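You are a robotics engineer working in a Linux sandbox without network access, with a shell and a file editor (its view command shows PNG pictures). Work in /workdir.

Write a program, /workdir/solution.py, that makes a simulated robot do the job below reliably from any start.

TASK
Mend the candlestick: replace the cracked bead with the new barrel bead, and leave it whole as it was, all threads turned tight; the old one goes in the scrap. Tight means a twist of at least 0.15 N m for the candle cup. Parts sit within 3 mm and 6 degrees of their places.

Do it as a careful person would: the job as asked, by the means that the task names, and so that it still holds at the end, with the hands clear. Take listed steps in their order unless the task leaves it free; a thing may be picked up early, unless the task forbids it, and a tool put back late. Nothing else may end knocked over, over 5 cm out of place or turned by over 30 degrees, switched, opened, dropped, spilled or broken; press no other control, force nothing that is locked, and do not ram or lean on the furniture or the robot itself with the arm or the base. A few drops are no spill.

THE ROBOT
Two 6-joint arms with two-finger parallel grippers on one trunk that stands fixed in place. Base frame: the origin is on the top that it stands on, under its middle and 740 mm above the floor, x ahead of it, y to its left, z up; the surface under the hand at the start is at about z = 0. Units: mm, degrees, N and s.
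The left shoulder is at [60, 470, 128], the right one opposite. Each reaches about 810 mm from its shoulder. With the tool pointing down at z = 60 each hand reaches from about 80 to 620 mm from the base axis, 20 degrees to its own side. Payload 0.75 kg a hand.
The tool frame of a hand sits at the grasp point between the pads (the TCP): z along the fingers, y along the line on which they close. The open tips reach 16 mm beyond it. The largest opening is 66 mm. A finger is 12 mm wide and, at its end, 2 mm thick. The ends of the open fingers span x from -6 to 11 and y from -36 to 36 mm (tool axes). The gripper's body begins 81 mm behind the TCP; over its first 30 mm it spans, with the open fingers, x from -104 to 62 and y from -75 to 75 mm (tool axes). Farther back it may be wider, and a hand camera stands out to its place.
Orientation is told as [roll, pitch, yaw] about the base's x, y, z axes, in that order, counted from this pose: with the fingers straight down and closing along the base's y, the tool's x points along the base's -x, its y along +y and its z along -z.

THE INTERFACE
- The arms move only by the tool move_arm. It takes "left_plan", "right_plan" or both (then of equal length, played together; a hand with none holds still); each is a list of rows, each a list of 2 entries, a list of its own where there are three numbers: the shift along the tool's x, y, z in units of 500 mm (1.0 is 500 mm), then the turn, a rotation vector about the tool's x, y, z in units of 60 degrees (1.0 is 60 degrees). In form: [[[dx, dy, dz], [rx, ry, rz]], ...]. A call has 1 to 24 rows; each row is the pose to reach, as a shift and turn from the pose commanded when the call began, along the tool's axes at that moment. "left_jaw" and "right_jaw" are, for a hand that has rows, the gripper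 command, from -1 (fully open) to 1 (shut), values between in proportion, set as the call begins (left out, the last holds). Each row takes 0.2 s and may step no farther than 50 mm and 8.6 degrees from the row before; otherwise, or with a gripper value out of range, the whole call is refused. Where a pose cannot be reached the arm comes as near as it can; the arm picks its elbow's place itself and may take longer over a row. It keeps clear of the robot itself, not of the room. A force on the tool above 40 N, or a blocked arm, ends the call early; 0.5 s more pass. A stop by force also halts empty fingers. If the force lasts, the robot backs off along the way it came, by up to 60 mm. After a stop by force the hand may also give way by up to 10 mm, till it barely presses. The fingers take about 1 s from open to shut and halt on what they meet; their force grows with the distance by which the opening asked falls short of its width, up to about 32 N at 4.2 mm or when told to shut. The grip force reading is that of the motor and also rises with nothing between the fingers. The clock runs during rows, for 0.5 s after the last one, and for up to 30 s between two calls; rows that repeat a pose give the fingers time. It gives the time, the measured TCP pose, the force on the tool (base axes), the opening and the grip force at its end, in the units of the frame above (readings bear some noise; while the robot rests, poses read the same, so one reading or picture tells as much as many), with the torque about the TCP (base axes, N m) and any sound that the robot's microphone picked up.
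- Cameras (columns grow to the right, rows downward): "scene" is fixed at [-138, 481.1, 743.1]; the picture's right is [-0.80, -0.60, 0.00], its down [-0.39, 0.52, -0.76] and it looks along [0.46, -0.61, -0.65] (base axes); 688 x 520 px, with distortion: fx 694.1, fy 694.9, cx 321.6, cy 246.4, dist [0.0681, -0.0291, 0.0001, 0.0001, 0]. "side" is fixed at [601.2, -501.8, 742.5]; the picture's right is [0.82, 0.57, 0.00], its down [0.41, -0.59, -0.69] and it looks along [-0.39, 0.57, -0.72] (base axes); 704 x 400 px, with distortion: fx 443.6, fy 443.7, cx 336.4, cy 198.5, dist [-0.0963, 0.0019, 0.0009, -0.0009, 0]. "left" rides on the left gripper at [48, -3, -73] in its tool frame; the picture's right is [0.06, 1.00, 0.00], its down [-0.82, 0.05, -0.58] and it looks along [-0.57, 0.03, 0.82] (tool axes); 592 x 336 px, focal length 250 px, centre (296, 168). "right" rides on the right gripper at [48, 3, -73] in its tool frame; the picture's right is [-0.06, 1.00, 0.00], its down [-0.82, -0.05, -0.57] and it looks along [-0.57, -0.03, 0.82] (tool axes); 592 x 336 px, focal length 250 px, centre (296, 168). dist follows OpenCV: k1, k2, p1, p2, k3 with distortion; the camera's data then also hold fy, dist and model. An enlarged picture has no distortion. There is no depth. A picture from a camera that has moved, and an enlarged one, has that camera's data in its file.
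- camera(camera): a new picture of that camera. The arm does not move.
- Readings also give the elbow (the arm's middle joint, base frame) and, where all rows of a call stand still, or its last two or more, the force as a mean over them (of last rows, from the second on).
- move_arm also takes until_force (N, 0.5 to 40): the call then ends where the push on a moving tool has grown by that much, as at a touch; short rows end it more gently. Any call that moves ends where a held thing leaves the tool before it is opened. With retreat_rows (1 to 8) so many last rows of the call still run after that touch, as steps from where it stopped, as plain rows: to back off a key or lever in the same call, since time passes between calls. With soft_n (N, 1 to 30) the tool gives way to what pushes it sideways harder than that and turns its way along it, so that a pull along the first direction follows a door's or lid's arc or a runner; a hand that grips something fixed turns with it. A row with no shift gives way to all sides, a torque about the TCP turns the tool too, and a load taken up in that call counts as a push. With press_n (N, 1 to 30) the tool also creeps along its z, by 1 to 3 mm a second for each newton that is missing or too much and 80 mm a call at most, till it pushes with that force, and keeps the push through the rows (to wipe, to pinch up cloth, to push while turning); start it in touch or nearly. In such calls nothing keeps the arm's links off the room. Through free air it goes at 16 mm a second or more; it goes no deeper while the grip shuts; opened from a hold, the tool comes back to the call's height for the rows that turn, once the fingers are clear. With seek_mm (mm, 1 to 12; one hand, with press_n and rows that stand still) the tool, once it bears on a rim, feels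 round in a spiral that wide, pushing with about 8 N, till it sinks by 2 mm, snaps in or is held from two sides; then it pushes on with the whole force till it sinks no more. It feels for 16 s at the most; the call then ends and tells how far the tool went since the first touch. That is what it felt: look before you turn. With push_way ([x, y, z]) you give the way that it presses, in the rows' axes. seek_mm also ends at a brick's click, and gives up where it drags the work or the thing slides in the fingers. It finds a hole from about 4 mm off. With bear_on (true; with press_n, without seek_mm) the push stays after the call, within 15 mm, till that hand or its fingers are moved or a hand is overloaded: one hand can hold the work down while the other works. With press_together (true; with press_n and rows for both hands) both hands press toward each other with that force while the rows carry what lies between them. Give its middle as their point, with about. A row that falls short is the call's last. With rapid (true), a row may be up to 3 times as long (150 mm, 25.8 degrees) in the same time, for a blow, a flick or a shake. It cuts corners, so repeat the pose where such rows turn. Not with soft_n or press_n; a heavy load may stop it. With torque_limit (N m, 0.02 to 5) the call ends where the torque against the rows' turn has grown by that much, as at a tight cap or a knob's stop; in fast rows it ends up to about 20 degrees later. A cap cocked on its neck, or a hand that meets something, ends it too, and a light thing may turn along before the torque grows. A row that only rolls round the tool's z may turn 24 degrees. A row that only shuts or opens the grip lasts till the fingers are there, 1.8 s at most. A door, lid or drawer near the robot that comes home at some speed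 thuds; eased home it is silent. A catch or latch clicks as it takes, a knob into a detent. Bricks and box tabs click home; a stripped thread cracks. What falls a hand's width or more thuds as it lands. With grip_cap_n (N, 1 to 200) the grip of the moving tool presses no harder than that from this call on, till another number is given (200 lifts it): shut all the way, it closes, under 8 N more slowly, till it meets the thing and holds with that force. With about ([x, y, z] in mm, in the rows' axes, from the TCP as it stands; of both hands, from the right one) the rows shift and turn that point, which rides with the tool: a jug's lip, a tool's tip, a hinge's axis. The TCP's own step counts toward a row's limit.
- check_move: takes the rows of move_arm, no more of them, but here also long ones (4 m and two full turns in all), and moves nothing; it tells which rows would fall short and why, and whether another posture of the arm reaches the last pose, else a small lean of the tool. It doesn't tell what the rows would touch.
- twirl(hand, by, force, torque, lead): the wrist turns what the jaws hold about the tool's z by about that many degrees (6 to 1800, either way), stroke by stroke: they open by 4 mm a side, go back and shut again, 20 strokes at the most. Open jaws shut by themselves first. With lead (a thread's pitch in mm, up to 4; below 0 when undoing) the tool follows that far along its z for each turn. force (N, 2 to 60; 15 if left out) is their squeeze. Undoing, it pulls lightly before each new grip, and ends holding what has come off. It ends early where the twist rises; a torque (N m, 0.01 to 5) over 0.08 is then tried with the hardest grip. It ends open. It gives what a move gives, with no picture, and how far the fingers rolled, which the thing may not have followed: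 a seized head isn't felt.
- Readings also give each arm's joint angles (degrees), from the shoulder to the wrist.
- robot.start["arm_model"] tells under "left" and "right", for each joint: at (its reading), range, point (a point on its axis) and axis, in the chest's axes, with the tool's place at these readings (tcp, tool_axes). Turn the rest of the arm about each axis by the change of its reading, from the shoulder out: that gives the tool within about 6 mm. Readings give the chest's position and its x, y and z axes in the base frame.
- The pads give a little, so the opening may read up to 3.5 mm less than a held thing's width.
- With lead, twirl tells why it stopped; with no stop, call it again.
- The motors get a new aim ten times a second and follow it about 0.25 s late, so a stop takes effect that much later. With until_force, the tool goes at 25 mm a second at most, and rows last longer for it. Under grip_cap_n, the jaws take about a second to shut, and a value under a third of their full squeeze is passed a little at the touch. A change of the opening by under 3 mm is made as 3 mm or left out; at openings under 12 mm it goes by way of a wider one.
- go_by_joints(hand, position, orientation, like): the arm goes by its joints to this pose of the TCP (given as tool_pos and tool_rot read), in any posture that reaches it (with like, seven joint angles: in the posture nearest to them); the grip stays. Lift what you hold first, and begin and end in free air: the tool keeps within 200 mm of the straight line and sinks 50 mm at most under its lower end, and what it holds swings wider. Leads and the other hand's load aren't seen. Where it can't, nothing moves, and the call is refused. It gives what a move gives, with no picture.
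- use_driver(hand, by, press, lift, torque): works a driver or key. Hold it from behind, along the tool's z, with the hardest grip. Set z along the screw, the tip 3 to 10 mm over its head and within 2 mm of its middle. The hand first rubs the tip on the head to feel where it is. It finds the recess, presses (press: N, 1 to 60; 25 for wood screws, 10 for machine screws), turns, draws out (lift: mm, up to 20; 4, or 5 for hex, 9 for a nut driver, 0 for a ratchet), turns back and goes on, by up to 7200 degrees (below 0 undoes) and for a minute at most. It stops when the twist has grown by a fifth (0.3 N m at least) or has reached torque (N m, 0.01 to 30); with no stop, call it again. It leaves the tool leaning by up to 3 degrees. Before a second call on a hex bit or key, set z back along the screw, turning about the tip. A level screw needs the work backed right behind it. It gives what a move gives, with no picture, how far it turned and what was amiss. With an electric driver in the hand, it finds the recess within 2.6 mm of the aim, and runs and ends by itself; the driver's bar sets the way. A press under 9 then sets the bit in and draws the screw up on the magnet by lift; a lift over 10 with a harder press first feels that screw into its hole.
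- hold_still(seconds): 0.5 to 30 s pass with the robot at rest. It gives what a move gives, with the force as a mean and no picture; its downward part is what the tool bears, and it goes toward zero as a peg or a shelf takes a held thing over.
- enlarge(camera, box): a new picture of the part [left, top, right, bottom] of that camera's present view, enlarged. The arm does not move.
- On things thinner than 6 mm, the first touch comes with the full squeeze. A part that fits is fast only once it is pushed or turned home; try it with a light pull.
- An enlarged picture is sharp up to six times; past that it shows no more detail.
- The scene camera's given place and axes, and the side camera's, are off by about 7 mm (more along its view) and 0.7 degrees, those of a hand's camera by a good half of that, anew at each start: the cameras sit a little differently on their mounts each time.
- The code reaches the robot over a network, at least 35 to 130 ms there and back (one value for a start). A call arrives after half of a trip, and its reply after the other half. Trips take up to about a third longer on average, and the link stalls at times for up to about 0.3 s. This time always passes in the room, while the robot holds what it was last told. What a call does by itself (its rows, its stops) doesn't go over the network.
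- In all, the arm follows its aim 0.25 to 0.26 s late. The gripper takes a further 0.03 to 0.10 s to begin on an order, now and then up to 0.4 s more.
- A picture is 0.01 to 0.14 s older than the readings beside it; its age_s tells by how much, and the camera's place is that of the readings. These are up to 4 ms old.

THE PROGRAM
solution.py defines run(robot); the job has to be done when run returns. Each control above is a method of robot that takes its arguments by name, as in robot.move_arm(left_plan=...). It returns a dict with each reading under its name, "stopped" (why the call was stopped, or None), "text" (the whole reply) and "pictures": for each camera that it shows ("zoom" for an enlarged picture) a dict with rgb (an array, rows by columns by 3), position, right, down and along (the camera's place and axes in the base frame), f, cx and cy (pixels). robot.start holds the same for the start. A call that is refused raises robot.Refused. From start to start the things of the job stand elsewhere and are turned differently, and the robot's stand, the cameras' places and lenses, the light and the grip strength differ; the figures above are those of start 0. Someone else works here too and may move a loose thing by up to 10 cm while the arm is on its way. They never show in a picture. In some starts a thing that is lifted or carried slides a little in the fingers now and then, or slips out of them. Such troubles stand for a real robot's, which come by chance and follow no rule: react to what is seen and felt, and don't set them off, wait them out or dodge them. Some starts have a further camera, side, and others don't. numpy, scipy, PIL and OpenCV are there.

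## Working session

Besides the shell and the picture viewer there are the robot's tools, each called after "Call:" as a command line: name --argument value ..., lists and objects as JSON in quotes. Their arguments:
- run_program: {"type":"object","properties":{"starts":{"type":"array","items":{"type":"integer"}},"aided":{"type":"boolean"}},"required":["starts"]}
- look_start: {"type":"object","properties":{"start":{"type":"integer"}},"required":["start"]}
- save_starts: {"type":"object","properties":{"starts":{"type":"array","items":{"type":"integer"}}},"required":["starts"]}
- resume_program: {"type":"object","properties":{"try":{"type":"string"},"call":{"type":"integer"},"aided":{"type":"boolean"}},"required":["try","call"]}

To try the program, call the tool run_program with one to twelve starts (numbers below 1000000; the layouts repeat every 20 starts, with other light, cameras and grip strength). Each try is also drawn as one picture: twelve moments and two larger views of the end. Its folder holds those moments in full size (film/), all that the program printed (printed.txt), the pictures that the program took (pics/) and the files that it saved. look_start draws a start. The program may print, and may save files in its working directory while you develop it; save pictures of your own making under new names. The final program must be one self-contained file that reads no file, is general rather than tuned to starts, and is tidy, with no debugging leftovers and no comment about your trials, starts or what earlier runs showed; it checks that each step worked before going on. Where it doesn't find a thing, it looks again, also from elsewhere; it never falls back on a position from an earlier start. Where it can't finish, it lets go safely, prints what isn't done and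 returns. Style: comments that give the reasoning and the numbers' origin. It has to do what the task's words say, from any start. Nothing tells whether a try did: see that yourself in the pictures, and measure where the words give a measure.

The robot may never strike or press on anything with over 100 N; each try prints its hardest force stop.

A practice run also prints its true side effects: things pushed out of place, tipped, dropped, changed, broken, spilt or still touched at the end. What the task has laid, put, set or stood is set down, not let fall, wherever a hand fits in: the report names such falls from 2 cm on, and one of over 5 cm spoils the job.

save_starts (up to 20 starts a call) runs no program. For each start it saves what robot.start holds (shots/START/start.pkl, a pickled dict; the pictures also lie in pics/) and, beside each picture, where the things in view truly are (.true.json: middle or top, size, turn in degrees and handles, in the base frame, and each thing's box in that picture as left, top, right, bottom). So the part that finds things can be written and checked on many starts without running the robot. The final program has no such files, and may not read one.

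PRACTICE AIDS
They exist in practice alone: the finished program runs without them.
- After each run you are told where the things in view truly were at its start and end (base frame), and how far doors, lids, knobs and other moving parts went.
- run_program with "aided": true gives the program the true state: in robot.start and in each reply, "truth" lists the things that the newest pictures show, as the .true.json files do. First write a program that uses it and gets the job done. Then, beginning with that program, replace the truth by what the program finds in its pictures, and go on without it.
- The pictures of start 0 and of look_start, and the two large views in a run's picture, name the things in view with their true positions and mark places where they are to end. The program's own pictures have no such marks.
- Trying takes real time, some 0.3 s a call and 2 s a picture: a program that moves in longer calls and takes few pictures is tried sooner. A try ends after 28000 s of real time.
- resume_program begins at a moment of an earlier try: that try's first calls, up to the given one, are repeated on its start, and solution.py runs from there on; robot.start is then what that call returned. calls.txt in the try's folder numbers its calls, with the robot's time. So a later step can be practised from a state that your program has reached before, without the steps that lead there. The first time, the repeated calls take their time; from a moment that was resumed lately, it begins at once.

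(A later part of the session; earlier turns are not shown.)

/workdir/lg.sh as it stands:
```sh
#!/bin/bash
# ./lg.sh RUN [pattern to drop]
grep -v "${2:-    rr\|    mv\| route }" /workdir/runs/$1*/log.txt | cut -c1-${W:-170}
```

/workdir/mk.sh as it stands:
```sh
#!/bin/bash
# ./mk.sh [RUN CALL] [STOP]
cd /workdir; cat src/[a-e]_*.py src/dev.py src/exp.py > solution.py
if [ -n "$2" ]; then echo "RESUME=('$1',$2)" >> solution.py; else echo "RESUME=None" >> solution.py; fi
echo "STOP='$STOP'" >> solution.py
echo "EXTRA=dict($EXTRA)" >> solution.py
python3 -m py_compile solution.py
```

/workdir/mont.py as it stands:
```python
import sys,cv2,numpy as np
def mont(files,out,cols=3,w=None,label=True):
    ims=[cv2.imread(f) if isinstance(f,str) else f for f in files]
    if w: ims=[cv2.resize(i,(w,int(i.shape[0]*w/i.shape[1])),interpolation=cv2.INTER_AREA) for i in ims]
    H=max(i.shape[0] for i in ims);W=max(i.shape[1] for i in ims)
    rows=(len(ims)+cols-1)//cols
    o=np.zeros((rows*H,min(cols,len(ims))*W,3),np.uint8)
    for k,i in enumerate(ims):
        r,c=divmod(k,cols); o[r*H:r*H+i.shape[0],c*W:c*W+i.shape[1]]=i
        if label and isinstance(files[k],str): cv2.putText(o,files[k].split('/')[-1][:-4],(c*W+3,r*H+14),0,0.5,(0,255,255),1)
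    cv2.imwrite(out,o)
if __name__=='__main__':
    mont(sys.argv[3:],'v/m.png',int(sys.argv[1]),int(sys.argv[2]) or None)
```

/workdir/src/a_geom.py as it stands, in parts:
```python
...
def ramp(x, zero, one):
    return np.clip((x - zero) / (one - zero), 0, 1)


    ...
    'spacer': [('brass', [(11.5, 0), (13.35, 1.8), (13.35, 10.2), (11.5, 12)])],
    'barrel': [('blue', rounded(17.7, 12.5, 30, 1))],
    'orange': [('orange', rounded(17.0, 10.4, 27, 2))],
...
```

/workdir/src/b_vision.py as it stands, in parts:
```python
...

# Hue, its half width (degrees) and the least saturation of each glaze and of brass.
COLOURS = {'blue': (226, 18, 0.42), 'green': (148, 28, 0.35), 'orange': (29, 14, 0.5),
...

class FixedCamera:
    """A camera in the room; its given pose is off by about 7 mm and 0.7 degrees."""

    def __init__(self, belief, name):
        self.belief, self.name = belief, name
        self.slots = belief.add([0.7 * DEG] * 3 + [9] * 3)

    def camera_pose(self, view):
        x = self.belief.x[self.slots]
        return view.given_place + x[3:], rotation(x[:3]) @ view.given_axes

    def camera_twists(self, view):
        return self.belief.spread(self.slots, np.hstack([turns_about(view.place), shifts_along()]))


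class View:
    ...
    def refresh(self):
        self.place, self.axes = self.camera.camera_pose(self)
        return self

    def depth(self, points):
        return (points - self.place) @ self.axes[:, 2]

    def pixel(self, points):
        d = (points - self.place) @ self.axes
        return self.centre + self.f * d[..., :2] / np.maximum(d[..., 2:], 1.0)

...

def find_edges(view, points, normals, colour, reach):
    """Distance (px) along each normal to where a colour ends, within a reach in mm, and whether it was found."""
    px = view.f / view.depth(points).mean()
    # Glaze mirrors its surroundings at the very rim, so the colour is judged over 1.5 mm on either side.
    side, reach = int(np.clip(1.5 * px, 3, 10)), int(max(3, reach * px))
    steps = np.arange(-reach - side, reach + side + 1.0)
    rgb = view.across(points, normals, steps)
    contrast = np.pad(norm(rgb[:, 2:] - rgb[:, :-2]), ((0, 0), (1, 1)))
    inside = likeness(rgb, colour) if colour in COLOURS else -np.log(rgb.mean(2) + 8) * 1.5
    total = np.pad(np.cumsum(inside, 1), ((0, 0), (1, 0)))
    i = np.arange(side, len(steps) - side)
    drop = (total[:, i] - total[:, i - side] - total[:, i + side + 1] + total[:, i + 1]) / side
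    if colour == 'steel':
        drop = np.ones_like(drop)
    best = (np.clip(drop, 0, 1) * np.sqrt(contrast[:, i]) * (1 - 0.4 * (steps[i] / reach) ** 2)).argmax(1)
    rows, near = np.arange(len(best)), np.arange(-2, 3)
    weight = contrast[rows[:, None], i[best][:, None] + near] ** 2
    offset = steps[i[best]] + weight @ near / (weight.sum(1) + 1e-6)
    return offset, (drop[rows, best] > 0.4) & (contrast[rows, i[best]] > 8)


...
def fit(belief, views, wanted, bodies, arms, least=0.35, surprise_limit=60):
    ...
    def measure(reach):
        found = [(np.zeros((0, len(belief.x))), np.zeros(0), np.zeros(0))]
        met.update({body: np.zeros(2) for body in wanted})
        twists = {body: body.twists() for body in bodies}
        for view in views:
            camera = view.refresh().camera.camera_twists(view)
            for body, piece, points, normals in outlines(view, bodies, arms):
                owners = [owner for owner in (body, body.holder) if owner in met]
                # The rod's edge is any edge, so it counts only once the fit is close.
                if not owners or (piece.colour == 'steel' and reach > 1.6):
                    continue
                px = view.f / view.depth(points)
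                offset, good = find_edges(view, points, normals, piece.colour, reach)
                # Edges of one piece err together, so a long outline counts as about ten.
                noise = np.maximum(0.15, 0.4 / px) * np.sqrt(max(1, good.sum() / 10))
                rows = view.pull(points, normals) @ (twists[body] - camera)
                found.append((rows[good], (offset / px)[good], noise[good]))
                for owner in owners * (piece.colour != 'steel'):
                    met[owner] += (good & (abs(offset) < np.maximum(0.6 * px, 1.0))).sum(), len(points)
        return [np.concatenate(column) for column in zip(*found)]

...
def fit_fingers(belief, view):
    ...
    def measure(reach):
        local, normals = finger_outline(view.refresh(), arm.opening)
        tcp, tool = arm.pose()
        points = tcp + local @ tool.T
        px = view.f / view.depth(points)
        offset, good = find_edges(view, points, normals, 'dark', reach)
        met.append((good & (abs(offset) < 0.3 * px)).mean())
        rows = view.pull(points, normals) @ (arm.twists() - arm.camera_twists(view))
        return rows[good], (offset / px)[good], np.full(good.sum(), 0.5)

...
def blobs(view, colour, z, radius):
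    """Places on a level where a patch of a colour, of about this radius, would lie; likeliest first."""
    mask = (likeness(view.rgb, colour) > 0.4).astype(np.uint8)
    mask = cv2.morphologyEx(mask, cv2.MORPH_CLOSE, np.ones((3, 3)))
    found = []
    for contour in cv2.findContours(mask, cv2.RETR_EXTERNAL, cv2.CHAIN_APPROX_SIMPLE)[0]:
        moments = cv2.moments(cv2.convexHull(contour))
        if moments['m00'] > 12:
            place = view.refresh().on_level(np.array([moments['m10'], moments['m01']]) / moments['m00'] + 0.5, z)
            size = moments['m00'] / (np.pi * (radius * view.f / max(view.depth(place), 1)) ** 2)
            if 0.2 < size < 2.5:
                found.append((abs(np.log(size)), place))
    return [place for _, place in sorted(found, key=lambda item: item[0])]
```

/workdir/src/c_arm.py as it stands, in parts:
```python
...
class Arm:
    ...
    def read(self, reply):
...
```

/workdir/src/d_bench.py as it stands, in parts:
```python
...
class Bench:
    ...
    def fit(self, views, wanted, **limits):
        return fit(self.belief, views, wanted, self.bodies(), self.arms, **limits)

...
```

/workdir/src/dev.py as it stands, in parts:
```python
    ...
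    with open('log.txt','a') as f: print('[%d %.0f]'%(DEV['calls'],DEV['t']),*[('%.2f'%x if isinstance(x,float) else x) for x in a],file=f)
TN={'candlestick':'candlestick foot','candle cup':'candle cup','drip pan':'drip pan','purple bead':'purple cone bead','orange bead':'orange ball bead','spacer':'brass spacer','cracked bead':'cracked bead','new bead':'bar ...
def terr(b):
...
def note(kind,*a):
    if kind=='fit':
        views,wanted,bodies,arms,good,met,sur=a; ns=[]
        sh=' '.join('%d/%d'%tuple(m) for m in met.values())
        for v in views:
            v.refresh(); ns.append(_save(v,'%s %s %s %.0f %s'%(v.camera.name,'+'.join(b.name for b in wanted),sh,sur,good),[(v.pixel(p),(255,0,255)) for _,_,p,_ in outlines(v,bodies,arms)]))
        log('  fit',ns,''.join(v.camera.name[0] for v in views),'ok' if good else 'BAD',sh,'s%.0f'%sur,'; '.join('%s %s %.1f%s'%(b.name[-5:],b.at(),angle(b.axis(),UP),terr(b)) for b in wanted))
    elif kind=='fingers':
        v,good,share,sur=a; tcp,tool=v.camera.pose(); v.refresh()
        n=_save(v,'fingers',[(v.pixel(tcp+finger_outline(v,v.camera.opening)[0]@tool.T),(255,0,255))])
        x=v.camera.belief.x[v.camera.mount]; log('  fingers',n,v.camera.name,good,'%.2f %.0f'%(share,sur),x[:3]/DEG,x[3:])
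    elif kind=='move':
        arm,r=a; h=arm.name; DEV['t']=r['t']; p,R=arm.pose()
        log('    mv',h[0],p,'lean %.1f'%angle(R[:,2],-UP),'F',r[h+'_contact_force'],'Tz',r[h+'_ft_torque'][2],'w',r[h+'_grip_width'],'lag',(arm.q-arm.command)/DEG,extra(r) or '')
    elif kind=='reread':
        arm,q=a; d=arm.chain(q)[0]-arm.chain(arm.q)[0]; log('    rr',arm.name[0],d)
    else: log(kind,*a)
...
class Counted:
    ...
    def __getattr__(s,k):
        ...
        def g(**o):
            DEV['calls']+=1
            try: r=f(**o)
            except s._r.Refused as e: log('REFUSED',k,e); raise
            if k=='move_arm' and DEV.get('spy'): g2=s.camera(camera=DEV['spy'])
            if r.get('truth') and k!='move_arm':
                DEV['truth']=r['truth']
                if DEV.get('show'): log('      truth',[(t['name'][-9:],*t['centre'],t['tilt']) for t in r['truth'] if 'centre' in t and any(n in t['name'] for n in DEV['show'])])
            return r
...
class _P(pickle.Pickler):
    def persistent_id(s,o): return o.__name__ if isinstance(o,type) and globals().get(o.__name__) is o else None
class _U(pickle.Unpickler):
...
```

View /workdir/runs/019_start4/film.png

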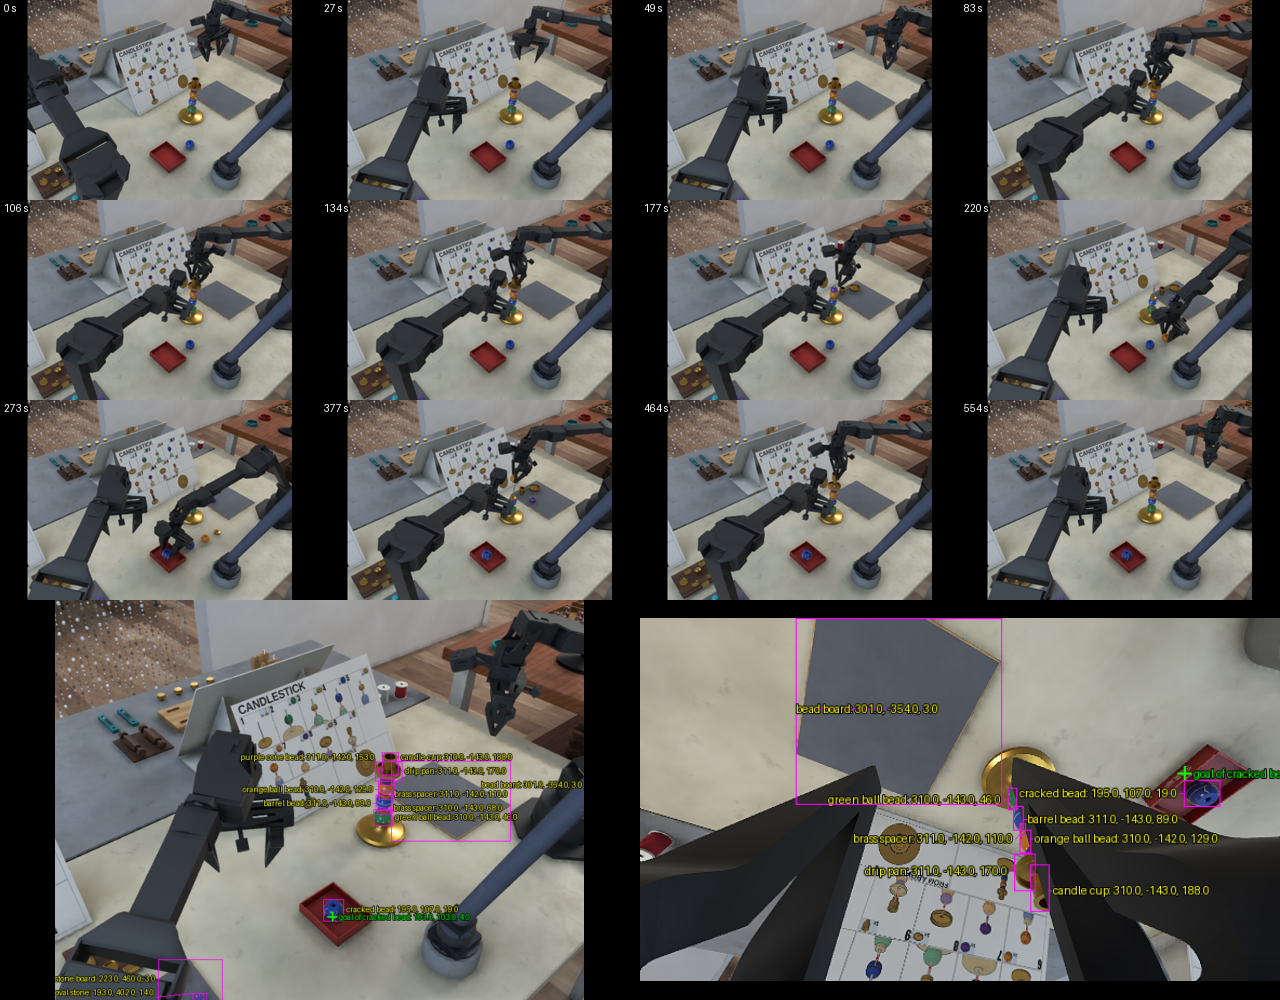

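```bash
cd /workdir && W=190 ./lg.sh 019_start4 "    rr" | sed -n '/===== screw/,$p' | cut -c1-215 | sed 's/lag.*\] //' | tail -62; W=190 ./lg.sh 019_start7 | sed -n '/===== put the cracked/,$p' | cut -c1-150 | head -40
```

```text
[312 481]     mv r [ 293.2 -143.9  208.6] lean 0.0 F [2.2, 3.3, 3.2] Tz 0.01 w 28.50 
[313 486]     mv r [ 294.6 -145.1  207.8] lean 0.3 F [1.5, 1.4, 1.7] Tz 0.09 w 28.50 
[313 486] running 0.09
[314 487]     mv r [ 294.1 -144.6  207.9] lean 0.1 F [-1.5, -2.5, -0.1] Tz 0.04 w 45.60 
[315 491]     mv r [ 293.9 -144.0  207.3] lean 0.2 F [2.1, 2.8, 1.7] Tz -0.05 w 45.60 
[316 491]   fit [97] l ok 177/198 9/12 s1 stick [ 294.3 -143.6   -0.0] 0.0 e[-11  -4   0] t0; e cup [ 293.8 -144.4  171.7] 1.2 e[-11  -4   1] t0
[316 491] stroke [ -0.5  -0.7 171.8] [ 294.3 -143.6   -0.0] [-0.3 -0.3  0.6] 0.18
[317 492]     mv r [ 294.1 -144.0  207.3] lean 0.3 F [2.4, 3.8, 0.8] Tz 0.07 w 45.60 
[318 493]     mv r [ 293.6 -143.4  207.4] lean 0.4 F [2.0, 2.9, -0.3] Tz 0.10 w 28.10 
[319 494]     mv r [ 293.6 -143.4  207.4] lean 0.4 F [0.8, 1.6, 1.7] Tz 0.01 w 28.10 
[320 499]     mv r [ 294.8 -144.3  206.7] lean 0.5 F [1.0, 1.2, 2.0] Tz 0.05 w 28.10 
[320 499] running 0.05
[321 500]     mv r [ 294.3 -143.6  206.6] lean 0.4 F [1.5, 1.6, 1.9] Tz -0.03 w 46.00 
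[322 503]     mv r [ 294.4 -143.6  205.7] lean 0.5 F [0.4, 2.1, -0.5] Tz -0.05 w 46.00 
[323 503]   fit [98] l ok 175/197 8/12 s0 stick [ 294.3 -143.6   -0.0] 0.0 e[-11  -4   0] t0; e cup [ 293.8 -144.4  171.4] 1.4 e[-11  -4   1] t0
[323 503] stroke [ -0.5  -0.8 171.4] [ 294.3 -143.6   -0.0] [ 0.2  0.1 -0.7] 0.50
[324 504]     mv r [ 294.5 -144.0  205.7] lean 0.4 F [-0.4, -1.9, -2.2] Tz 0.08 w 46.00 
[325 506]     mv r [ 293.5 -143.2  205.6] lean 0.4 F [1.0, 0.4, 0.1] Tz 0.06 w 28.90 
[326 506]     mv r [ 293.6 -143.1  205.6] lean 0.5 F [1.5, 1.1, 3.6] Tz 0.04 w 28.90 
[327 510]     mv r [ 294.9 -144.0  205.0] lean 0.7 F [0.8, 0.4, -0.1] Tz 0.06 w 28.50 
[327 510] running 0.06
[328 511]     mv r [ 294.4 -143.3  205.0] lean 0.6 F [3.0, 4.5, 2.3] Tz 0.07 w 45.60 
[329 514]     mv r [ 293.9 -144.2  204.5] lean 0.4 F [-2.8, -1.7, -1.7] Tz -0.05 w 45.60 
[330 514]   fit [99] l BAD 172/196 5/11 s1 stick [ 294.3 -143.6   -0.0] 0.0 e[-11  -4   0] t0; e cup [ 293.7 -144.5  172.1] 1.4 e[-11  -4   3] t0
[330 514]   fit [100] l BAD 172/196 5/11 s1 stick [ 294.3 -143.6   -0.0] 0.0 e[-11  -4   0] t0; e cup [ 293.7 -144.5  172.1] 1.4 e[-11  -4   3] t0
[331 514]   fit [101] r ok 165/219 46/62 s12 stick [ 296.7 -141.1   -0.0] 0.0 e[-8 -1  0] t0; e cup [ 296.2 -141.5  169.3] 1.4 e[-8 -1  0] t0
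[331 514] stroke [ -0.5  -0.4 169.3] [ 296.7 -141.1   -0.0] [-2.9 -3.1  0.3] 0.64
[332 517]     mv r [ 297.4 -141.5  205.5] lean 0.2 F [-4.0, -5.5, -3.1] Tz -0.08 w 45.60 
[333 518]     mv r [ 297.2 -141.8  203.8] lean 0.1 F [1.8, 1.1, 2.3] Tz -0.02 w 45.60 
[334 519]     mv r [ 297.3 -141.9  203.8] lean 0.2 F [3.0, 3.1, 1.7] Tz 0.06 w 45.60 
[335 520]     mv r [ 297.0 -140.9  203.5] lean 0.3 F [2.6, 3.1, 0.3] Tz 0.04 w 28.50 
[336 521]     mv r [ 297.0 -140.9  203.5] lean 0.3 F [3.4, 2.6, 4.3] Tz 0.11 w 28.50 
[337 524]     mv r [ 296.0 -139.8  202.8] lean 0.4 F [0.6, 0.4, -0.1] Tz 0.09 w 28.10 
[337 524] running 0.09
[338 525]     mv r [ 296.2 -139.1  202.6] lean 0.6 F [3.6, 4.2, 2.3] Tz 0.05 w 46.00 
[339 529]     mv r [ 296.6 -140.0  202.5] lean 0.5 F [-1.9, -3.3, -1.8] Tz -0.05 w 46.00 
[340 529]   fit [102] l BAD 172/196 7/10 s27 stick [ 294.0 -142.9   -0.0] 0.0 e[-11  -3   0] t0; e cup [ 293.4 -143.4  170.1] 1.6 e[-11  -3   2] t0
[340 529]   fit [103] l BAD 174/196 7/10 s2 stick [ 293.9 -143.2   -0.0] 0.0 e[-11  -3   0] t0; e cup [ 293.4 -143.7  170.2] 1.5 e[-11  -3   2] t0
[341 529]   fit [104] r ok 175/223 45/54 s3 stick [ 296.9 -140.9   -0.0] 0.0 e[-8 -1  0] t0; e cup [ 296.4 -141.1  168.3] 1.1 e[-8 -1  0] t0
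[341 529] stroke [ -0.5  -0.3 168.3] [ 296.9 -140.9   -0.0] [-0.1  1.0 -0.9] 0.62
[342 531]     mv r [ 296.8 -139.9  202.7] lean 0.6 F [-1.3, -1.9, -1.5] Tz 0.07 w 46.00 
[343 532]     mv r [ 297.1 -140.2  202.8] lean 0.8 F [-1.5, -3.2, 1.6] Tz 0.10 w 28.10 
[344 533]     mv r [ 297.1 -140.2  202.8] lean 0.8 F [1.7, 0.7, 2.4] Tz 0.06 w 28.10 
[345 536]     mv r [ 298.1 -140.6  202.1] lean 1.0 F [1.5, 1.5, 4.2] Tz -0.25 w 28.10 ['stopped in row 12 (right hand): the torque grew by the amoun
[346 537]     mv r [ 298.0 -140.6  202.1] lean 1.0 F [-0.3, -0.2, 0.0] Tz 0.07 w 28.10 
[346 537] twist 92.52 0.01
[347 539]     mv r [ 298.3 -141.1  202.1] lean 1.1 F [-0.2, 0.4, 0.5] Tz 0.26 w 28.10 
[347 539] twist 100.15 0.20
[348 540]     mv r [ 298.5 -141.4  202.0] lean 1.2 F [2.9, 0.3, -0.8] Tz 0.29 w 28.10 
[348 540] twist 108.06 0.23
[349 541]     mv r [ 298.8 -141.9  201.9] lean 1.3 F [-1.3, -3.3, -1.4] Tz 0.33 w 28.10 
[349 541] twist 115.94 0.27
[350 543]     mv r [ 299.2 -142.2  201.7] lean 1.1 F [0.5, -4.2, -0.3] Tz 0.35 w 28.10 
[350 543] twist 124.02 0.29
[351 544]     mv r [ 299.2 -142.2  201.7] lean 1.1 F [1.3, 0.6, 1.1] Tz 0.04 w 28.10 
[352 544]     mv r [ 299.2 -142.2  201.7] lean 1.1 F [1.0, 0.2, -1.0] Tz -0.01 w 48.00 
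[353 546]     mv r [ 298.7 -142.1  201.9] lean 1.0 F [2.3, 2.2, -0.1] Tz -0.03 w 48.00 
[354 548]     mv r [ 298.9 -142.0  228.6] lean 1.1 F [-2.3, -2.3, -3.7] Tz 0.01 w 48.00 
[354 548] route left 0 80.50 [94, 236]
[355 552]     mv l [189.7 300.3 281.3] lean 4.2 F [1.5, -2.5, 2.6] Tz -0.07 w 65.90 
[355 552] route right 0 6.00 [5, 131]
[356 554]     mv r [ 183.3 -307.7  283.0] lean 3.7 F [1.9, 3.0, 2.5] Tz 0.11 w 48.00 
[163 260] ===== put the cracked bead in the scrap
[163 260] plan cracked bead right 23 [420.0  60.0   4.0]
[165 265]   fit [44] r ok 86/146 23/49 s3 stick [ 359.7 -143.0   -0.0] 0.0 e[ 5 -3  0] t0;  bead [ 359.8 -142.5   74.0] 0.0 e[ 5 -3  0] t0
[168 270] reached cracked bead [-0.8 -0.2 -0.9]
[171 275]   fit [45] r ok 79/130 s1  bead [ 358.2 -142.9  196.0] 0.1 e[ 5 -3  0] t0
[171 275] held cracked bead [-1.7  0.2 -1.0] 22.31
[173 280]   fit [46] r ok 67/128 s0  bead [418.9  59.1  34.6] 0.4 e[ 6 -1  0] t0
[173 280] held cracked bead [-1.9  0.1 -0.6] 21.91
[175 283] down cracked bead [-0.3 -0.3 -0.4]
[178 287]   fit [47] r ok 60/126 s0  bead [419.8  59.4   4.0] 0.0 e[ 6 -2  0] t0
[178 287] ===== put on the new bead
[178 287] plan new bead right 23 None
[180 291]   fit [48] r BAD 28/124 s1  bead [211.1  19.4   0.0] 0.0 e[7 2 0] t0
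[180 291]   fit [49] r BAD 28/123 s0  bead [212.6  20.6   0.0] 0.0 e[9 4 0] t0
[180 291] SETBACK the new bead is not where it was
[180 291] ===== take stock
[187 297]   fit [50, 51, 52, 53] sslr ok 407/616 s15 stick [ 360.7 -141.9   -0.0] 0.0
[191 297]   fit [54, 55, 56, 57] sslr ok 198/442 s26 e cup [ 411.1 -287.4    6.0] 0.0 e[ 4 -1  0] t0
[195 297]   fit [58, 59, 60, 61] sslr ok 308/493 s10 p pan [ 424.0 -371.6    6.0] 0.0 e[ 4 -2  0] t0
[199 297]   fit [62, 63, 64, 65] sslr ok 239/355 s11  bead [ 338.2 -285.0    6.0] 0.0 e[ 2 -2  0] t0
[203 297]   fit [66, 67, 68, 69] sslr ok 247/406 s36  bead [ 339.1 -358.5    6.2] 0.0 e[ 3 -2  0] t0
[207 297]   fit [70, 71, 72, 73] sslr ok 233/371 s24 pacer [ 214.4 -104.7   -0.0] 0.0 e[ 1 -2  0] t0
[211 297]   fit [74, 75, 76, 77] sslr BAD 141/430 s15  bead [417.1  60.5   4.0] 0.0 e[3 0 0] t0
[211 297]   fit [78, 79, 80, 81] sslr BAD 143/430 s5  bead [416.9  60.7   4.0] 0.0 e[3 0 0] t0
[215 297]   fit [82, 83, 84, 85] sslr BAD 163/477 s19  bead [206.8  16.5   0.0] 0.0 e[ 3 -1  0] t0
[215 297]   fit [86, 87, 88, 89] sslr BAD 161/477 s19  bead [206.7  16.5   0.0] 0.0 e[ 3 -1  0] t0
[220 305]   fit [90, 91, 92] ssl BAD 368/571 0/128 s1 stick [ 357.6 -141.3    0.0] 0.0 e[ 3 -1  0] t0;  bead [ 357.6 -141.3   74.0] 0.0 e[ -56 -202   
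[226 309]   fit [93] r BAD 29/87 s0  bead [206.5  21.0  -0.0] 0.0 e[-208  -40   -4] t0
[227 309]   fit [94] r BAD 15/77 s0  bead [429.7  78.4   4.0] 0.0 e[16 17  0] t0
[228 309]   fit [95] l BAD 37/77 s1  bead [417.6  60.0   4.0] 0.0 e[ 4 -1  0] t0
[229 309]   fit [96] l BAD 20/83 s2  bead [206.6  12.5  -0.0] 0.0 e[-207  -48   -4] t0
[230 309]   fit [97] s ok 32/54 s0  bead [206.6  17.2  -0.0] 0.0 e[-207  -44   -4] t0
[235 314]   fit [98, 99, 100] ssl BAD 357/569 0/128 s1 stick [ 357.6 -141.2    0.0] 0.0 e[ 3 -1  0] t0;  bead [ 357.6 -141.2   74.0] 0.0 e[ 154 -158  
[241 318]   fit [101] r BAD 15/78 s0  bead [429.7  78.5   4.0] 0.0 e[226  61   4] t0
[242 318]   fit [102] l BAD 38/78 s1  bead [417.8  59.8   4.0] 0.0 e[214  43   4] t0
[243 318]   fit [103] s BAD 52/126 s0  bead [417.5  60.3   4.0] 0.0 e[213  43   4] t0
[250 323]   fit [104] r BAD 41/78 s1  bead [415.8  60.9   4.0] 0.0 e[212  44   4] t0
[251 323]   fit [105] l BAD 36/77 s0  bead [418.0  59.6   4.0] 0.0 e[214  43   4] t0
[252 323]   fit [106] s BAD 20/51 s2  bead [417.4  61.1   4.0] 0.0 e[213  44   4] t0
[253 323]   fit [107] s BAD 52/126 s0  bead [417.5  60.3   4.0] 0.0 e[213  43   4] t0
```

```bash
cd /workdir && python3 mont.py 3 440 runs/019_start7/dbg/{048,082,083,084,085,047}.jpg runs/019_start4/dbg/{047,099,101}.jpg
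```

```text
(no output)
```

View /workdir/v/m.png

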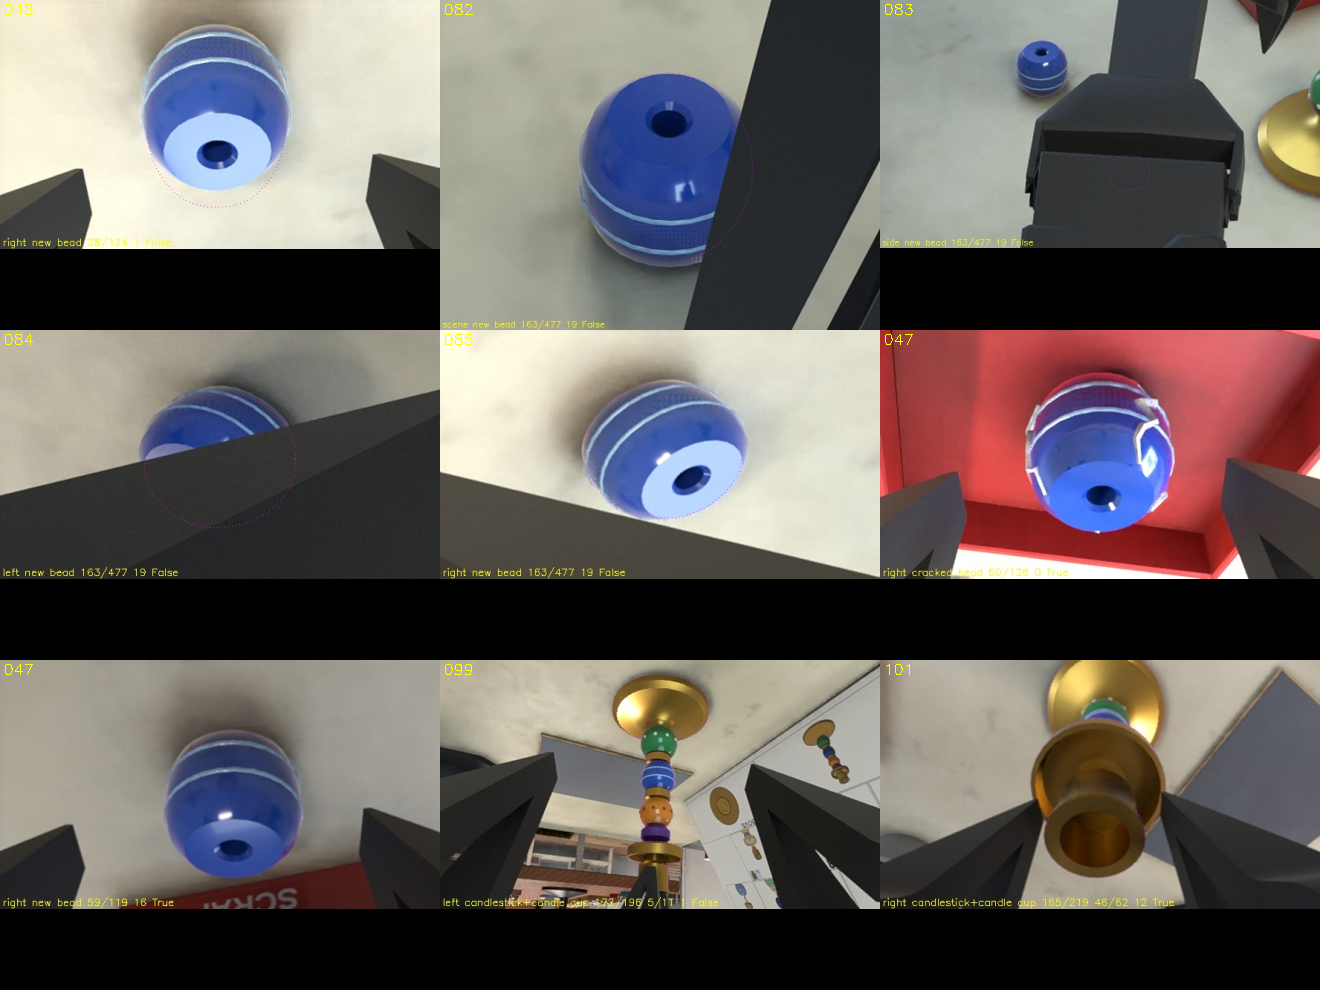

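```bash
cd /workdir && cat > ev.py <<'E'
# offline re-fit of dumped fits: python3 ev.py [-o] [-p name] globs...
import sys,os,glob,collections
os.environ['OFFLINE']='1'
import numpy as np
def load():
    src=''.join(open(f).read() for f in sorted(glob.glob('/workdir/src/[a-e]_*.py'))+['/workdir/src/dev.py'])
    G={'__name__':'sol'}; exec(compile(src,'all.py','exec'),G); return G
G=load()
def get(f):
    s,views,wanted,o,truth=G['_U'](open(f,'rb')).load()
    for v in views: v.rgb=v.rgb.astype(np.float32)
    for b in [s.stick]+s.parts:
        if b is s.stick: shapes=[('foot',0),('rod',0),('green',30),('spacer',62)]
        else: shapes=[({'candle cup':'cup','drip pan':'pan','purple bead':'purple','orange bead':'orange','spacer':'spacer'}.get(b.name,'barrel'),0)]
        b.pieces=[G['Piece'](c,p,h) for sh,h in shapes for c,p in G['SHAPES'][sh]]
    G['DEV']['truth']=truth
    return s,views,wanted,o
def one(f,save=False):
    s,views,wanted,o=get(f); rec={}
    def note(kind,*a):
        if kind=='fit':
            rec['met']={b.name:m.copy() for b,m in a[5].items()}; rec['sur']=a[6]; rec['good']=a[4]
            rec['e']=[G['terr'](b) for b in wanted]
            if save:
                for k,v in enumerate(views):
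                    v.refresh(); im=np.clip(v.rgb[:,:,::-1],0,255).astype(np.uint8).copy()
                    for _,pc,p,n in G['outlines'](v,a[2],a[3]):
                        r=G['find_edges'](v,p,n,pc.colour,1.2); off,good=r[:2]; px=v.f/v.depth(p)
                        for q,g,oo,pp in zip(v.pixel(p),good,off,px): G['cv2'].circle(im,(int(q[0]),int(q[1])),1,(0,255,0) if g and abs(oo)<max(.6*pp,1) else (0,200,255) if g else (255,0,255),-1)
                    G['cv2'].imwrite('/workdir/v/e_%s_%s_%d.png'%(f.split('/')[1][:3]+f.split('/')[1][9:],f[-7:-4],k),im)
    G['note']=note
    s.fit(views,wanted,**o); rec['cams']=''.join(v.camera.name[0] for v in views); rec['f']=f
    rec['hold']={b.name:('hand' if b.holder in s.arms else 'rod' if b.holder is s.stick else 'free') for b in wanted}
    return rec
if __name__=='__main__':
    a=sys.argv[1:]; save='-o' in a; a=[x for x in a if x!='-o']
    files=[f for g in a for f in sorted(glob.glob(g))]
    from multiprocessing import Pool
    recs=[one(f,True) for f in files] if save else Pool(2).map(one,files)
    by=collections.defaultdict(list)
    for r in recs:
        for n,m in r['met'].items(): by[n,r['hold'][n]].append((m[0]/max(m[1],20),r['f'].split('/')[1][:3]+r['f'].split('/')[1][9:].replace('t','_')+':'+r['f'][-7:-4]+r['cams']))
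        if save: print(r['f'],r['good'],{k:tuple(int(x) for x in v) for k,v in r['met'].items()},'s%.0f'%r['sur'],r['e'])
    if not save:
        for k in sorted(by):
            v=sorted(by[k]); print('%-13s%-5s n%3d med %.2f '%(*k,len(v),np.median([x for x,_ in v])),' '.join('%.2f@%s'%x for x in v[:4]))
E
ls runs/019_start7/fits | wc -l; mkdir -p bad; for n in $(ls runs/019_start7/fits | awk -F. '$1>=90{print $0}'); do mv runs/019_start7/fits/$n bad/019_7_$n; done; time python3 ev.py 'runs/019*/fits/*.pkl'
```

```text
75
candle cup   free  n  4 med 0.70  0.45@0197:054sslr 0.67@0197:027r 0.72@0194:025r 0.77@0194:088r
candle cup   hand  n  7 med 0.66  0.48@0197:025r 0.57@0194:023r 0.64@0194:090lr 0.66@0197:026r
candle cup   rod   n 25 med 0.60  0.25@0194:099l 0.25@0194:100l 0.35@0194:102l 0.35@0194:103l
candlestick  free  n 73 med 0.78  0.59@0197:044r 0.61@0194:006r 0.63@0197:028r 0.63@0197:032r
cracked bead free  n  4 med 0.38  0.33@0197:074sslr 0.33@0197:078sslr 0.44@0194:046r 0.48@0197:047r
cracked bead hand  n  4 med 0.57  0.48@0194:045r 0.52@0197:046r 0.61@0197:045r 0.71@0194:044r
cracked bead rod   n  2 med 0.52  0.47@0197:044r 0.58@0194:043r
drip pan     free  n  4 med 0.86  0.62@0197:058sslr 0.86@0194:029r 0.87@0194:080r 0.88@0197:031r
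drip pan     hand  n  7 med 0.91  0.87@0194:084lr 0.89@0194:081r 0.89@0197:030r 0.91@0194:028r
drip pan     rod   n  3 med 0.77  0.69@0197:028r 0.77@0194:086lr 0.80@0194:026r
new bead     free  n 11 med 0.34  0.23@0197:048r 0.23@0197:015l 0.23@0197:049r 0.24@0197:014r
new bead     hand  n  3 med 0.65  0.45@0194:049r 0.65@0194:052lr 0.66@0194:050lr
new bead     rod   n  1 med 0.71  0.71@0194:054lr
orange bead  free  n  5 med 0.71  0.08@0194:037r 0.61@0197:066sslr 0.71@0194:064r 0.72@0194:038r
orange bead  hand  n  7 med 0.78  0.66@0197:038r 0.77@0197:037r 0.77@0194:065r 0.78@0194:036r
orange bead  rod   n  3 med 0.74  0.68@0194:070lr 0.74@0194:034r 0.83@0197:036r
purple bead  free  n  4 med 0.95  0.67@0197:062sslr 0.93@0197:035r 0.98@0194:072r 0.98@0194:033r
purple bead  hand  n  7 med 0.70  0.62@0194:032r 0.63@0197:033r 0.68@0194:073r 0.70@0197:034r
purple bead  rod   n  3 med 0.65  0.55@0197:032r 0.65@0194:030r 0.70@0194:078lr
spacer       free  n  4 med 1.00  0.63@0197:070sslr 0.99@0197:043r 1.00@0194:042r 1.00@0194:056r
spacer       hand  n  7 med 0.91  0.86@0194:041r 0.88@0194:057r 0.89@0197:042r 0.91@0194:058lr
spacer       rod   n  3 med 1.00  0.84@0194:062lr 1.00@0194:039r 1.00@0197:040r
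real	0m41.571s
user	1m21.412s
sys	0m0.407s
```

```bash
cd /workdir && python3 - <<'E'
s=open('src/b_vision.py').read()
a=s.index("# Hue, its half"); b=s.index("class FixedCamera")
s=s[:a]+'''# Each colour's hue and half its width (degrees), and the saturations from which it begins to count
# and counts in full. Glaze pales where it mirrors a lamp; brass must stand out from the cream table.
COLOURS = {'blue': (226, 22, 0.12, 0.42), 'green': (148, 32, 0.15, 0.4), 'orange': (27, 17, 0.32, 0.55),
           'purple': (282, 36, 0.12, 0.36), 'brass': (42, 18, 0.3, 0.46), 'red': (358, 14, 0.34, 0.5)}


def likeness(rgb, colour):
    """From 0 to 1: how well each pixel matches a colour."""
    hue, sat, val = cv2.split(cv2.cvtColor(np.ascontiguousarray(rgb, np.float32) / 255, cv2.COLOR_RGB2HSV))
    middle, width, pale, full = COLOURS[colour]
    return (ramp(np.abs((hue - middle + 180) % 360 - 180), width + 6, width - 2)
            * ramp(sat, pale, full) * ramp(val * sat, 0.04, 0.09))


'''+s[b:]
s=s.replace('''    """Distance (px) along each normal to where a colour ends, within a reach in mm, and whether it was found."""''',
'''    """Searches along each normal, within a reach in mm, for where a colour ends.

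    Gives the distance (px), whether it was found, and whether the robot's own dull black hides the place.
    """''')
s=s.replace('''    return offset, (drop[rows, best] > 0.4) & (contrast[rows, i[best]] > 8)''',
'''    found = (drop[rows, best] > 0.35) & (contrast[rows, i[best]] > 6)
    if colour == 'dark':
        return offset, found, np.zeros_like(found)
    within = rgb[:, :len(steps) // 2 + 1]
    black = ((within.max(2) < 85) & (np.ptp(within, axis=2) < 4 + 0.14 * within.max(2))).mean(1) > 0.6
    return offset, found & ~black, black''')
s=s.replace("offset, good = find_edges(view, points, normals, piece.colour, reach)","offset, good, hidden = find_edges(view, points, normals, piece.colour, reach)")
s=s.replace("offset, good = find_edges(view, points, normals, 'dark', reach)","offset, good, _ = find_edges(view, points, normals, 'dark', reach)")
s=s.replace("met[owner] += (good & (abs(offset) < np.maximum(0.6 * px, 1.0))).sum(), len(points)","met[owner] += (good & (abs(offset + 0.2 * px) < np.maximum(0.8 * px, 1.0))).sum(), (~hidden).sum()")
s=s.replace("(likeness(view.rgb, colour) > 0.4)","(likeness(view.rgb, colour) > 0.7)")
open('src/b_vision.py','w').write(s)
E
python3 ev.py 'runs/019*/fits/*.pkl'; rm -f v/e_*; python3 ev.py -o runs/019_start7/fits/{048,047,044,025}.pkl runs/019_start4/fits/{037,046,032,023,049}.pkl; python3 mont.py 3 440 v/e_*
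```

```text
candle cup   free  n  4 med 0.78  0.69@0197:027r 0.71@0197:054sslr 0.85@0194:025r 0.90@0194:088r
candle cup   hand  n  7 med 0.72  0.53@0197:025r 0.59@0194:023r 0.67@0194:090lr 0.72@0197:026r
candle cup   rod   n 25 med 0.65  0.30@0194:099l 0.30@0194:100l 0.35@0194:102l 0.35@0194:103l
candlestick  free  n 73 med 0.82  0.68@0197:006r 0.70@0197:028r 0.72@0194:006r 0.72@0197:007r
cracked bead free  n  4 med 0.54  0.51@0194:046r 0.52@0197:047r 0.55@0197:074sslr 0.57@0197:078sslr
cracked bead hand  n  4 med 0.77  0.63@0197:046r 0.70@0194:045r 0.85@0197:045r 0.87@0194:044r
cracked bead rod   n  2 med 0.80  0.76@0197:044r 0.84@0194:043r
drip pan     free  n  4 med 0.92  0.89@0194:080r 0.92@0197:031r 0.92@0194:029r 0.93@0197:058sslr
drip pan     hand  n  7 med 0.93  0.91@0197:030r 0.91@0194:084lr 0.92@0194:081r 0.93@0194:028r
drip pan     rod   n  3 med 0.81  0.72@0197:028r 0.81@0194:026r 0.82@0194:086lr
new bead     free  n 11 med 0.86  0.34@0197:014r 0.77@0194:047r 0.82@0194:014r 0.82@0194:048r
new bead     hand  n  3 med 0.74  0.67@0194:049r 0.74@0194:050lr 0.79@0194:052lr
new bead     rod   n  1 med 0.78  0.78@0194:054lr
orange bead  free  n  5 med 0.77  0.23@0194:037r 0.74@0194:064r 0.77@0197:066sslr 0.78@0194:038r
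orange bead  hand  n  7 med 0.85  0.72@0197:038r 0.82@0197:037r 0.84@0194:036r 0.85@0194:065r
orange bead  rod   n  3 med 0.76  0.70@0194:070lr 0.76@0194:034r 0.82@0197:036r
purple bead  free  n  4 med 0.98  0.80@0197:062sslr 0.97@0197:035r 0.98@0194:033r 0.99@0194:072r
purple bead  hand  n  7 med 0.85  0.72@0194:073r 0.73@0194:032r 0.83@0197:033r 0.85@0197:034r
purple bead  rod   n  3 med 0.85  0.78@0197:032r 0.85@0194:030r 0.89@0194:078lr
spacer       free  n  4 med 1.00  0.99@0197:070sslr 1.00@0194:042r 1.00@0194:056r 1.00@0197:043r
spacer       hand  n  7 med 0.96  0.90@0194:041r 0.90@0194:057r 0.94@0194:058lr 0.96@0197:042r
spacer       rod   n  3 med 1.00  0.84@0194:062lr 1.00@0194:039r 1.00@0197:040r
runs/019_start7/fits/048.pkl True {'new bead': (112, 128)} s4 [' e[ 6 -1  0] t0']
runs/019_start7/fits/047.pkl True {'cracked bead': (66, 126)} s0 [' e[ 6 -2  0] t0']
runs/019_start7/fits/044.pkl True {'candlestick': (109, 147), 'cracked bead': (37, 49)} s2 [' e[ 5 -3  0] t0', ' e[ 5 -3  0] t0']
runs/019_start7/fits/025.pkl True {'candle cup': (59, 111)} s3 [' e[ 4 -3  1] t0']
runs/019_start4/fits/037.pkl False {'orange bead': (29, 127)} s28 [' e[-5 -8 -1] t0']
runs/019_start4/fits/046.pkl True {'cracked bead': (64, 125)} s7 [' e[-6 -2  0] t0']
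runs/019_start4/fits/032.pkl True {'purple bead': (87, 119)} s0 [' e[-10  -4   0] t1']
runs/019_start4/fits/023.pkl True {'candle cup': (64, 109)} s1 [' e[-7 -3  0] t1']
runs/019_start4/fits/049.pkl True {'new bead': (89, 133)} s2 [' e[-11  -6   1] t0']
```

View /workdir/v/m.png

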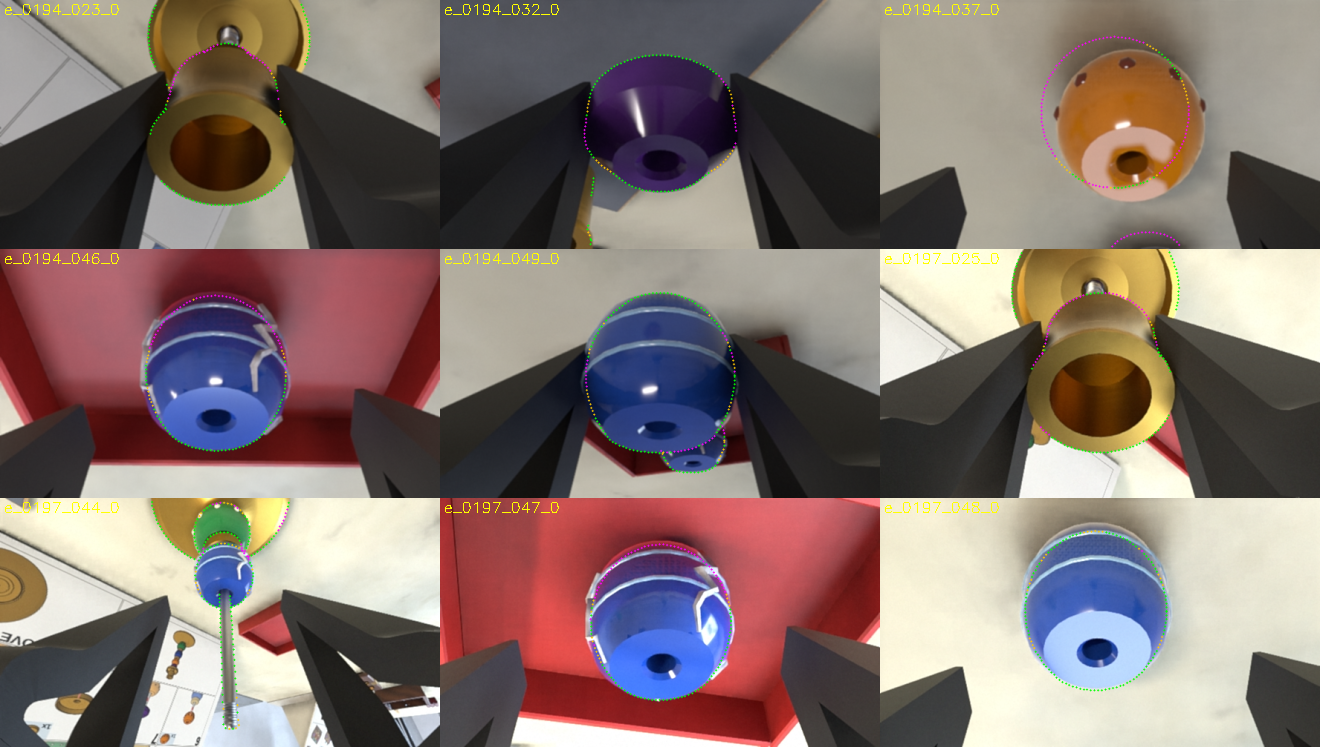

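```bash
cd /workdir && sed -i "s/'orange': (27, 17, 0.32, 0.55)/'orange': (23, 20, 0.2, 0.52)/; " src/b_vision.py && sed -i "s/rounded(17.7, 12.5, 30, 1)/rounded(18.0, 12.6, 30, 1)/" src/a_geom.py && sed -i "s/\*t\['centre'\],t\['tilt'\])/*t['centre'],t['yaw'])/" src/dev.py && EXTRA="spy='left',show=['cup','foot']" ./mk.sh 019_start4 304
```

```text
(no output)
```

Call:
resume_program --try "019_start4" --call 304 --aided true

```text
start 4: the program ran to its end; ended at 562 s after 103 calls; force stops 0; side effects: none; picture: runs/020_start4/film.png
truly, at the start (base frame, mm): green ball bead middle [305.0, -140.0, 46.0], turned -90.0 degrees; brass spacer middle [305.0, -140.0, 68.0], turned -90.0 degrees; barrel bead middle [178.0, -3.0, 15.0], turned 33.0 degrees; brass spacer middle [305.0, -140.0, 110.0], turned -90.0 degrees; orange ball bead middle [305.0, -140.0, 129.0], turned -90.0 degrees; purple cone bead middle [305.0, -140.0, 153.0], turned -90.0 degrees; drip pan middle [305.0, -140.0, 170.0], turned -90.0 degrees; candle cup middle [305.0, -140.0, 188.0], turned -90.0 degrees; cracked bead middle [305.0, -140.0, 89.0], turned -90.0 degrees; scrap top [193.0, 103.0, 4.0], turned 1.0 degrees; candlestick foot middle [305.0, -140.0, 88.0], turned -90.0 degrees; round stone middle [253.0, 460.0, 14.0], turned -90.0 degrees; square stone middle [253.0, 402.0, 13.0], turned -101.0 degrees; jewel box lid middle [375.0, 460.0, 23.0], turned -90.0 degrees; square stone middle [193.0, 460.0, 13.0], turned -73.0 degrees; stone board middle [223.0, 460.0, 3.0], turned -90.0 degrees
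truly, at the end (base frame, mm): green ball bead middle [305.0, -140.0, 46.0], turned -92.0 degrees; brass spacer middle [305.0, -140.0, 68.0], turned -92.0 degrees; barrel bead middle [306.0, -140.0, 89.0], turned 8.0 degrees; brass spacer middle [306.0, -139.0, 110.0], turned -93.0 degrees; orange ball bead middle [306.0, -139.0, 129.0], turned -94.0 degrees; purple cone bead middle [306.0, -139.0, 153.0], turned -95.0 degrees; drip pan middle [306.0, -139.0, 170.0], turned -94.0 degrees; candle cup middle [305.0, -140.0, 188.0], turned -26.0 degrees; cracked bead middle [195.0, 107.0, 19.0], turned -47.0 degrees; scrap top [193.0, 103.0, 4.0], turned 1.0 degrees; oval stone middle [193.0, 402.0, 14.0], turned -112.0 degrees; square stone middle [253.0, 402.0, 13.0], turned -101.0 degrees; bead board middle [301.0, -354.0, 3.0], turned -90.0 degrees; square stone middle [193.0, 460.0, 13.0], turned -73.0 degrees; round stone middle [253.0, 460.0, 14.0], turned -90.0 degrees; stone board middle [223.0, 460.0, 3.0], turned -90.0 degrees
done 561.6 5
```

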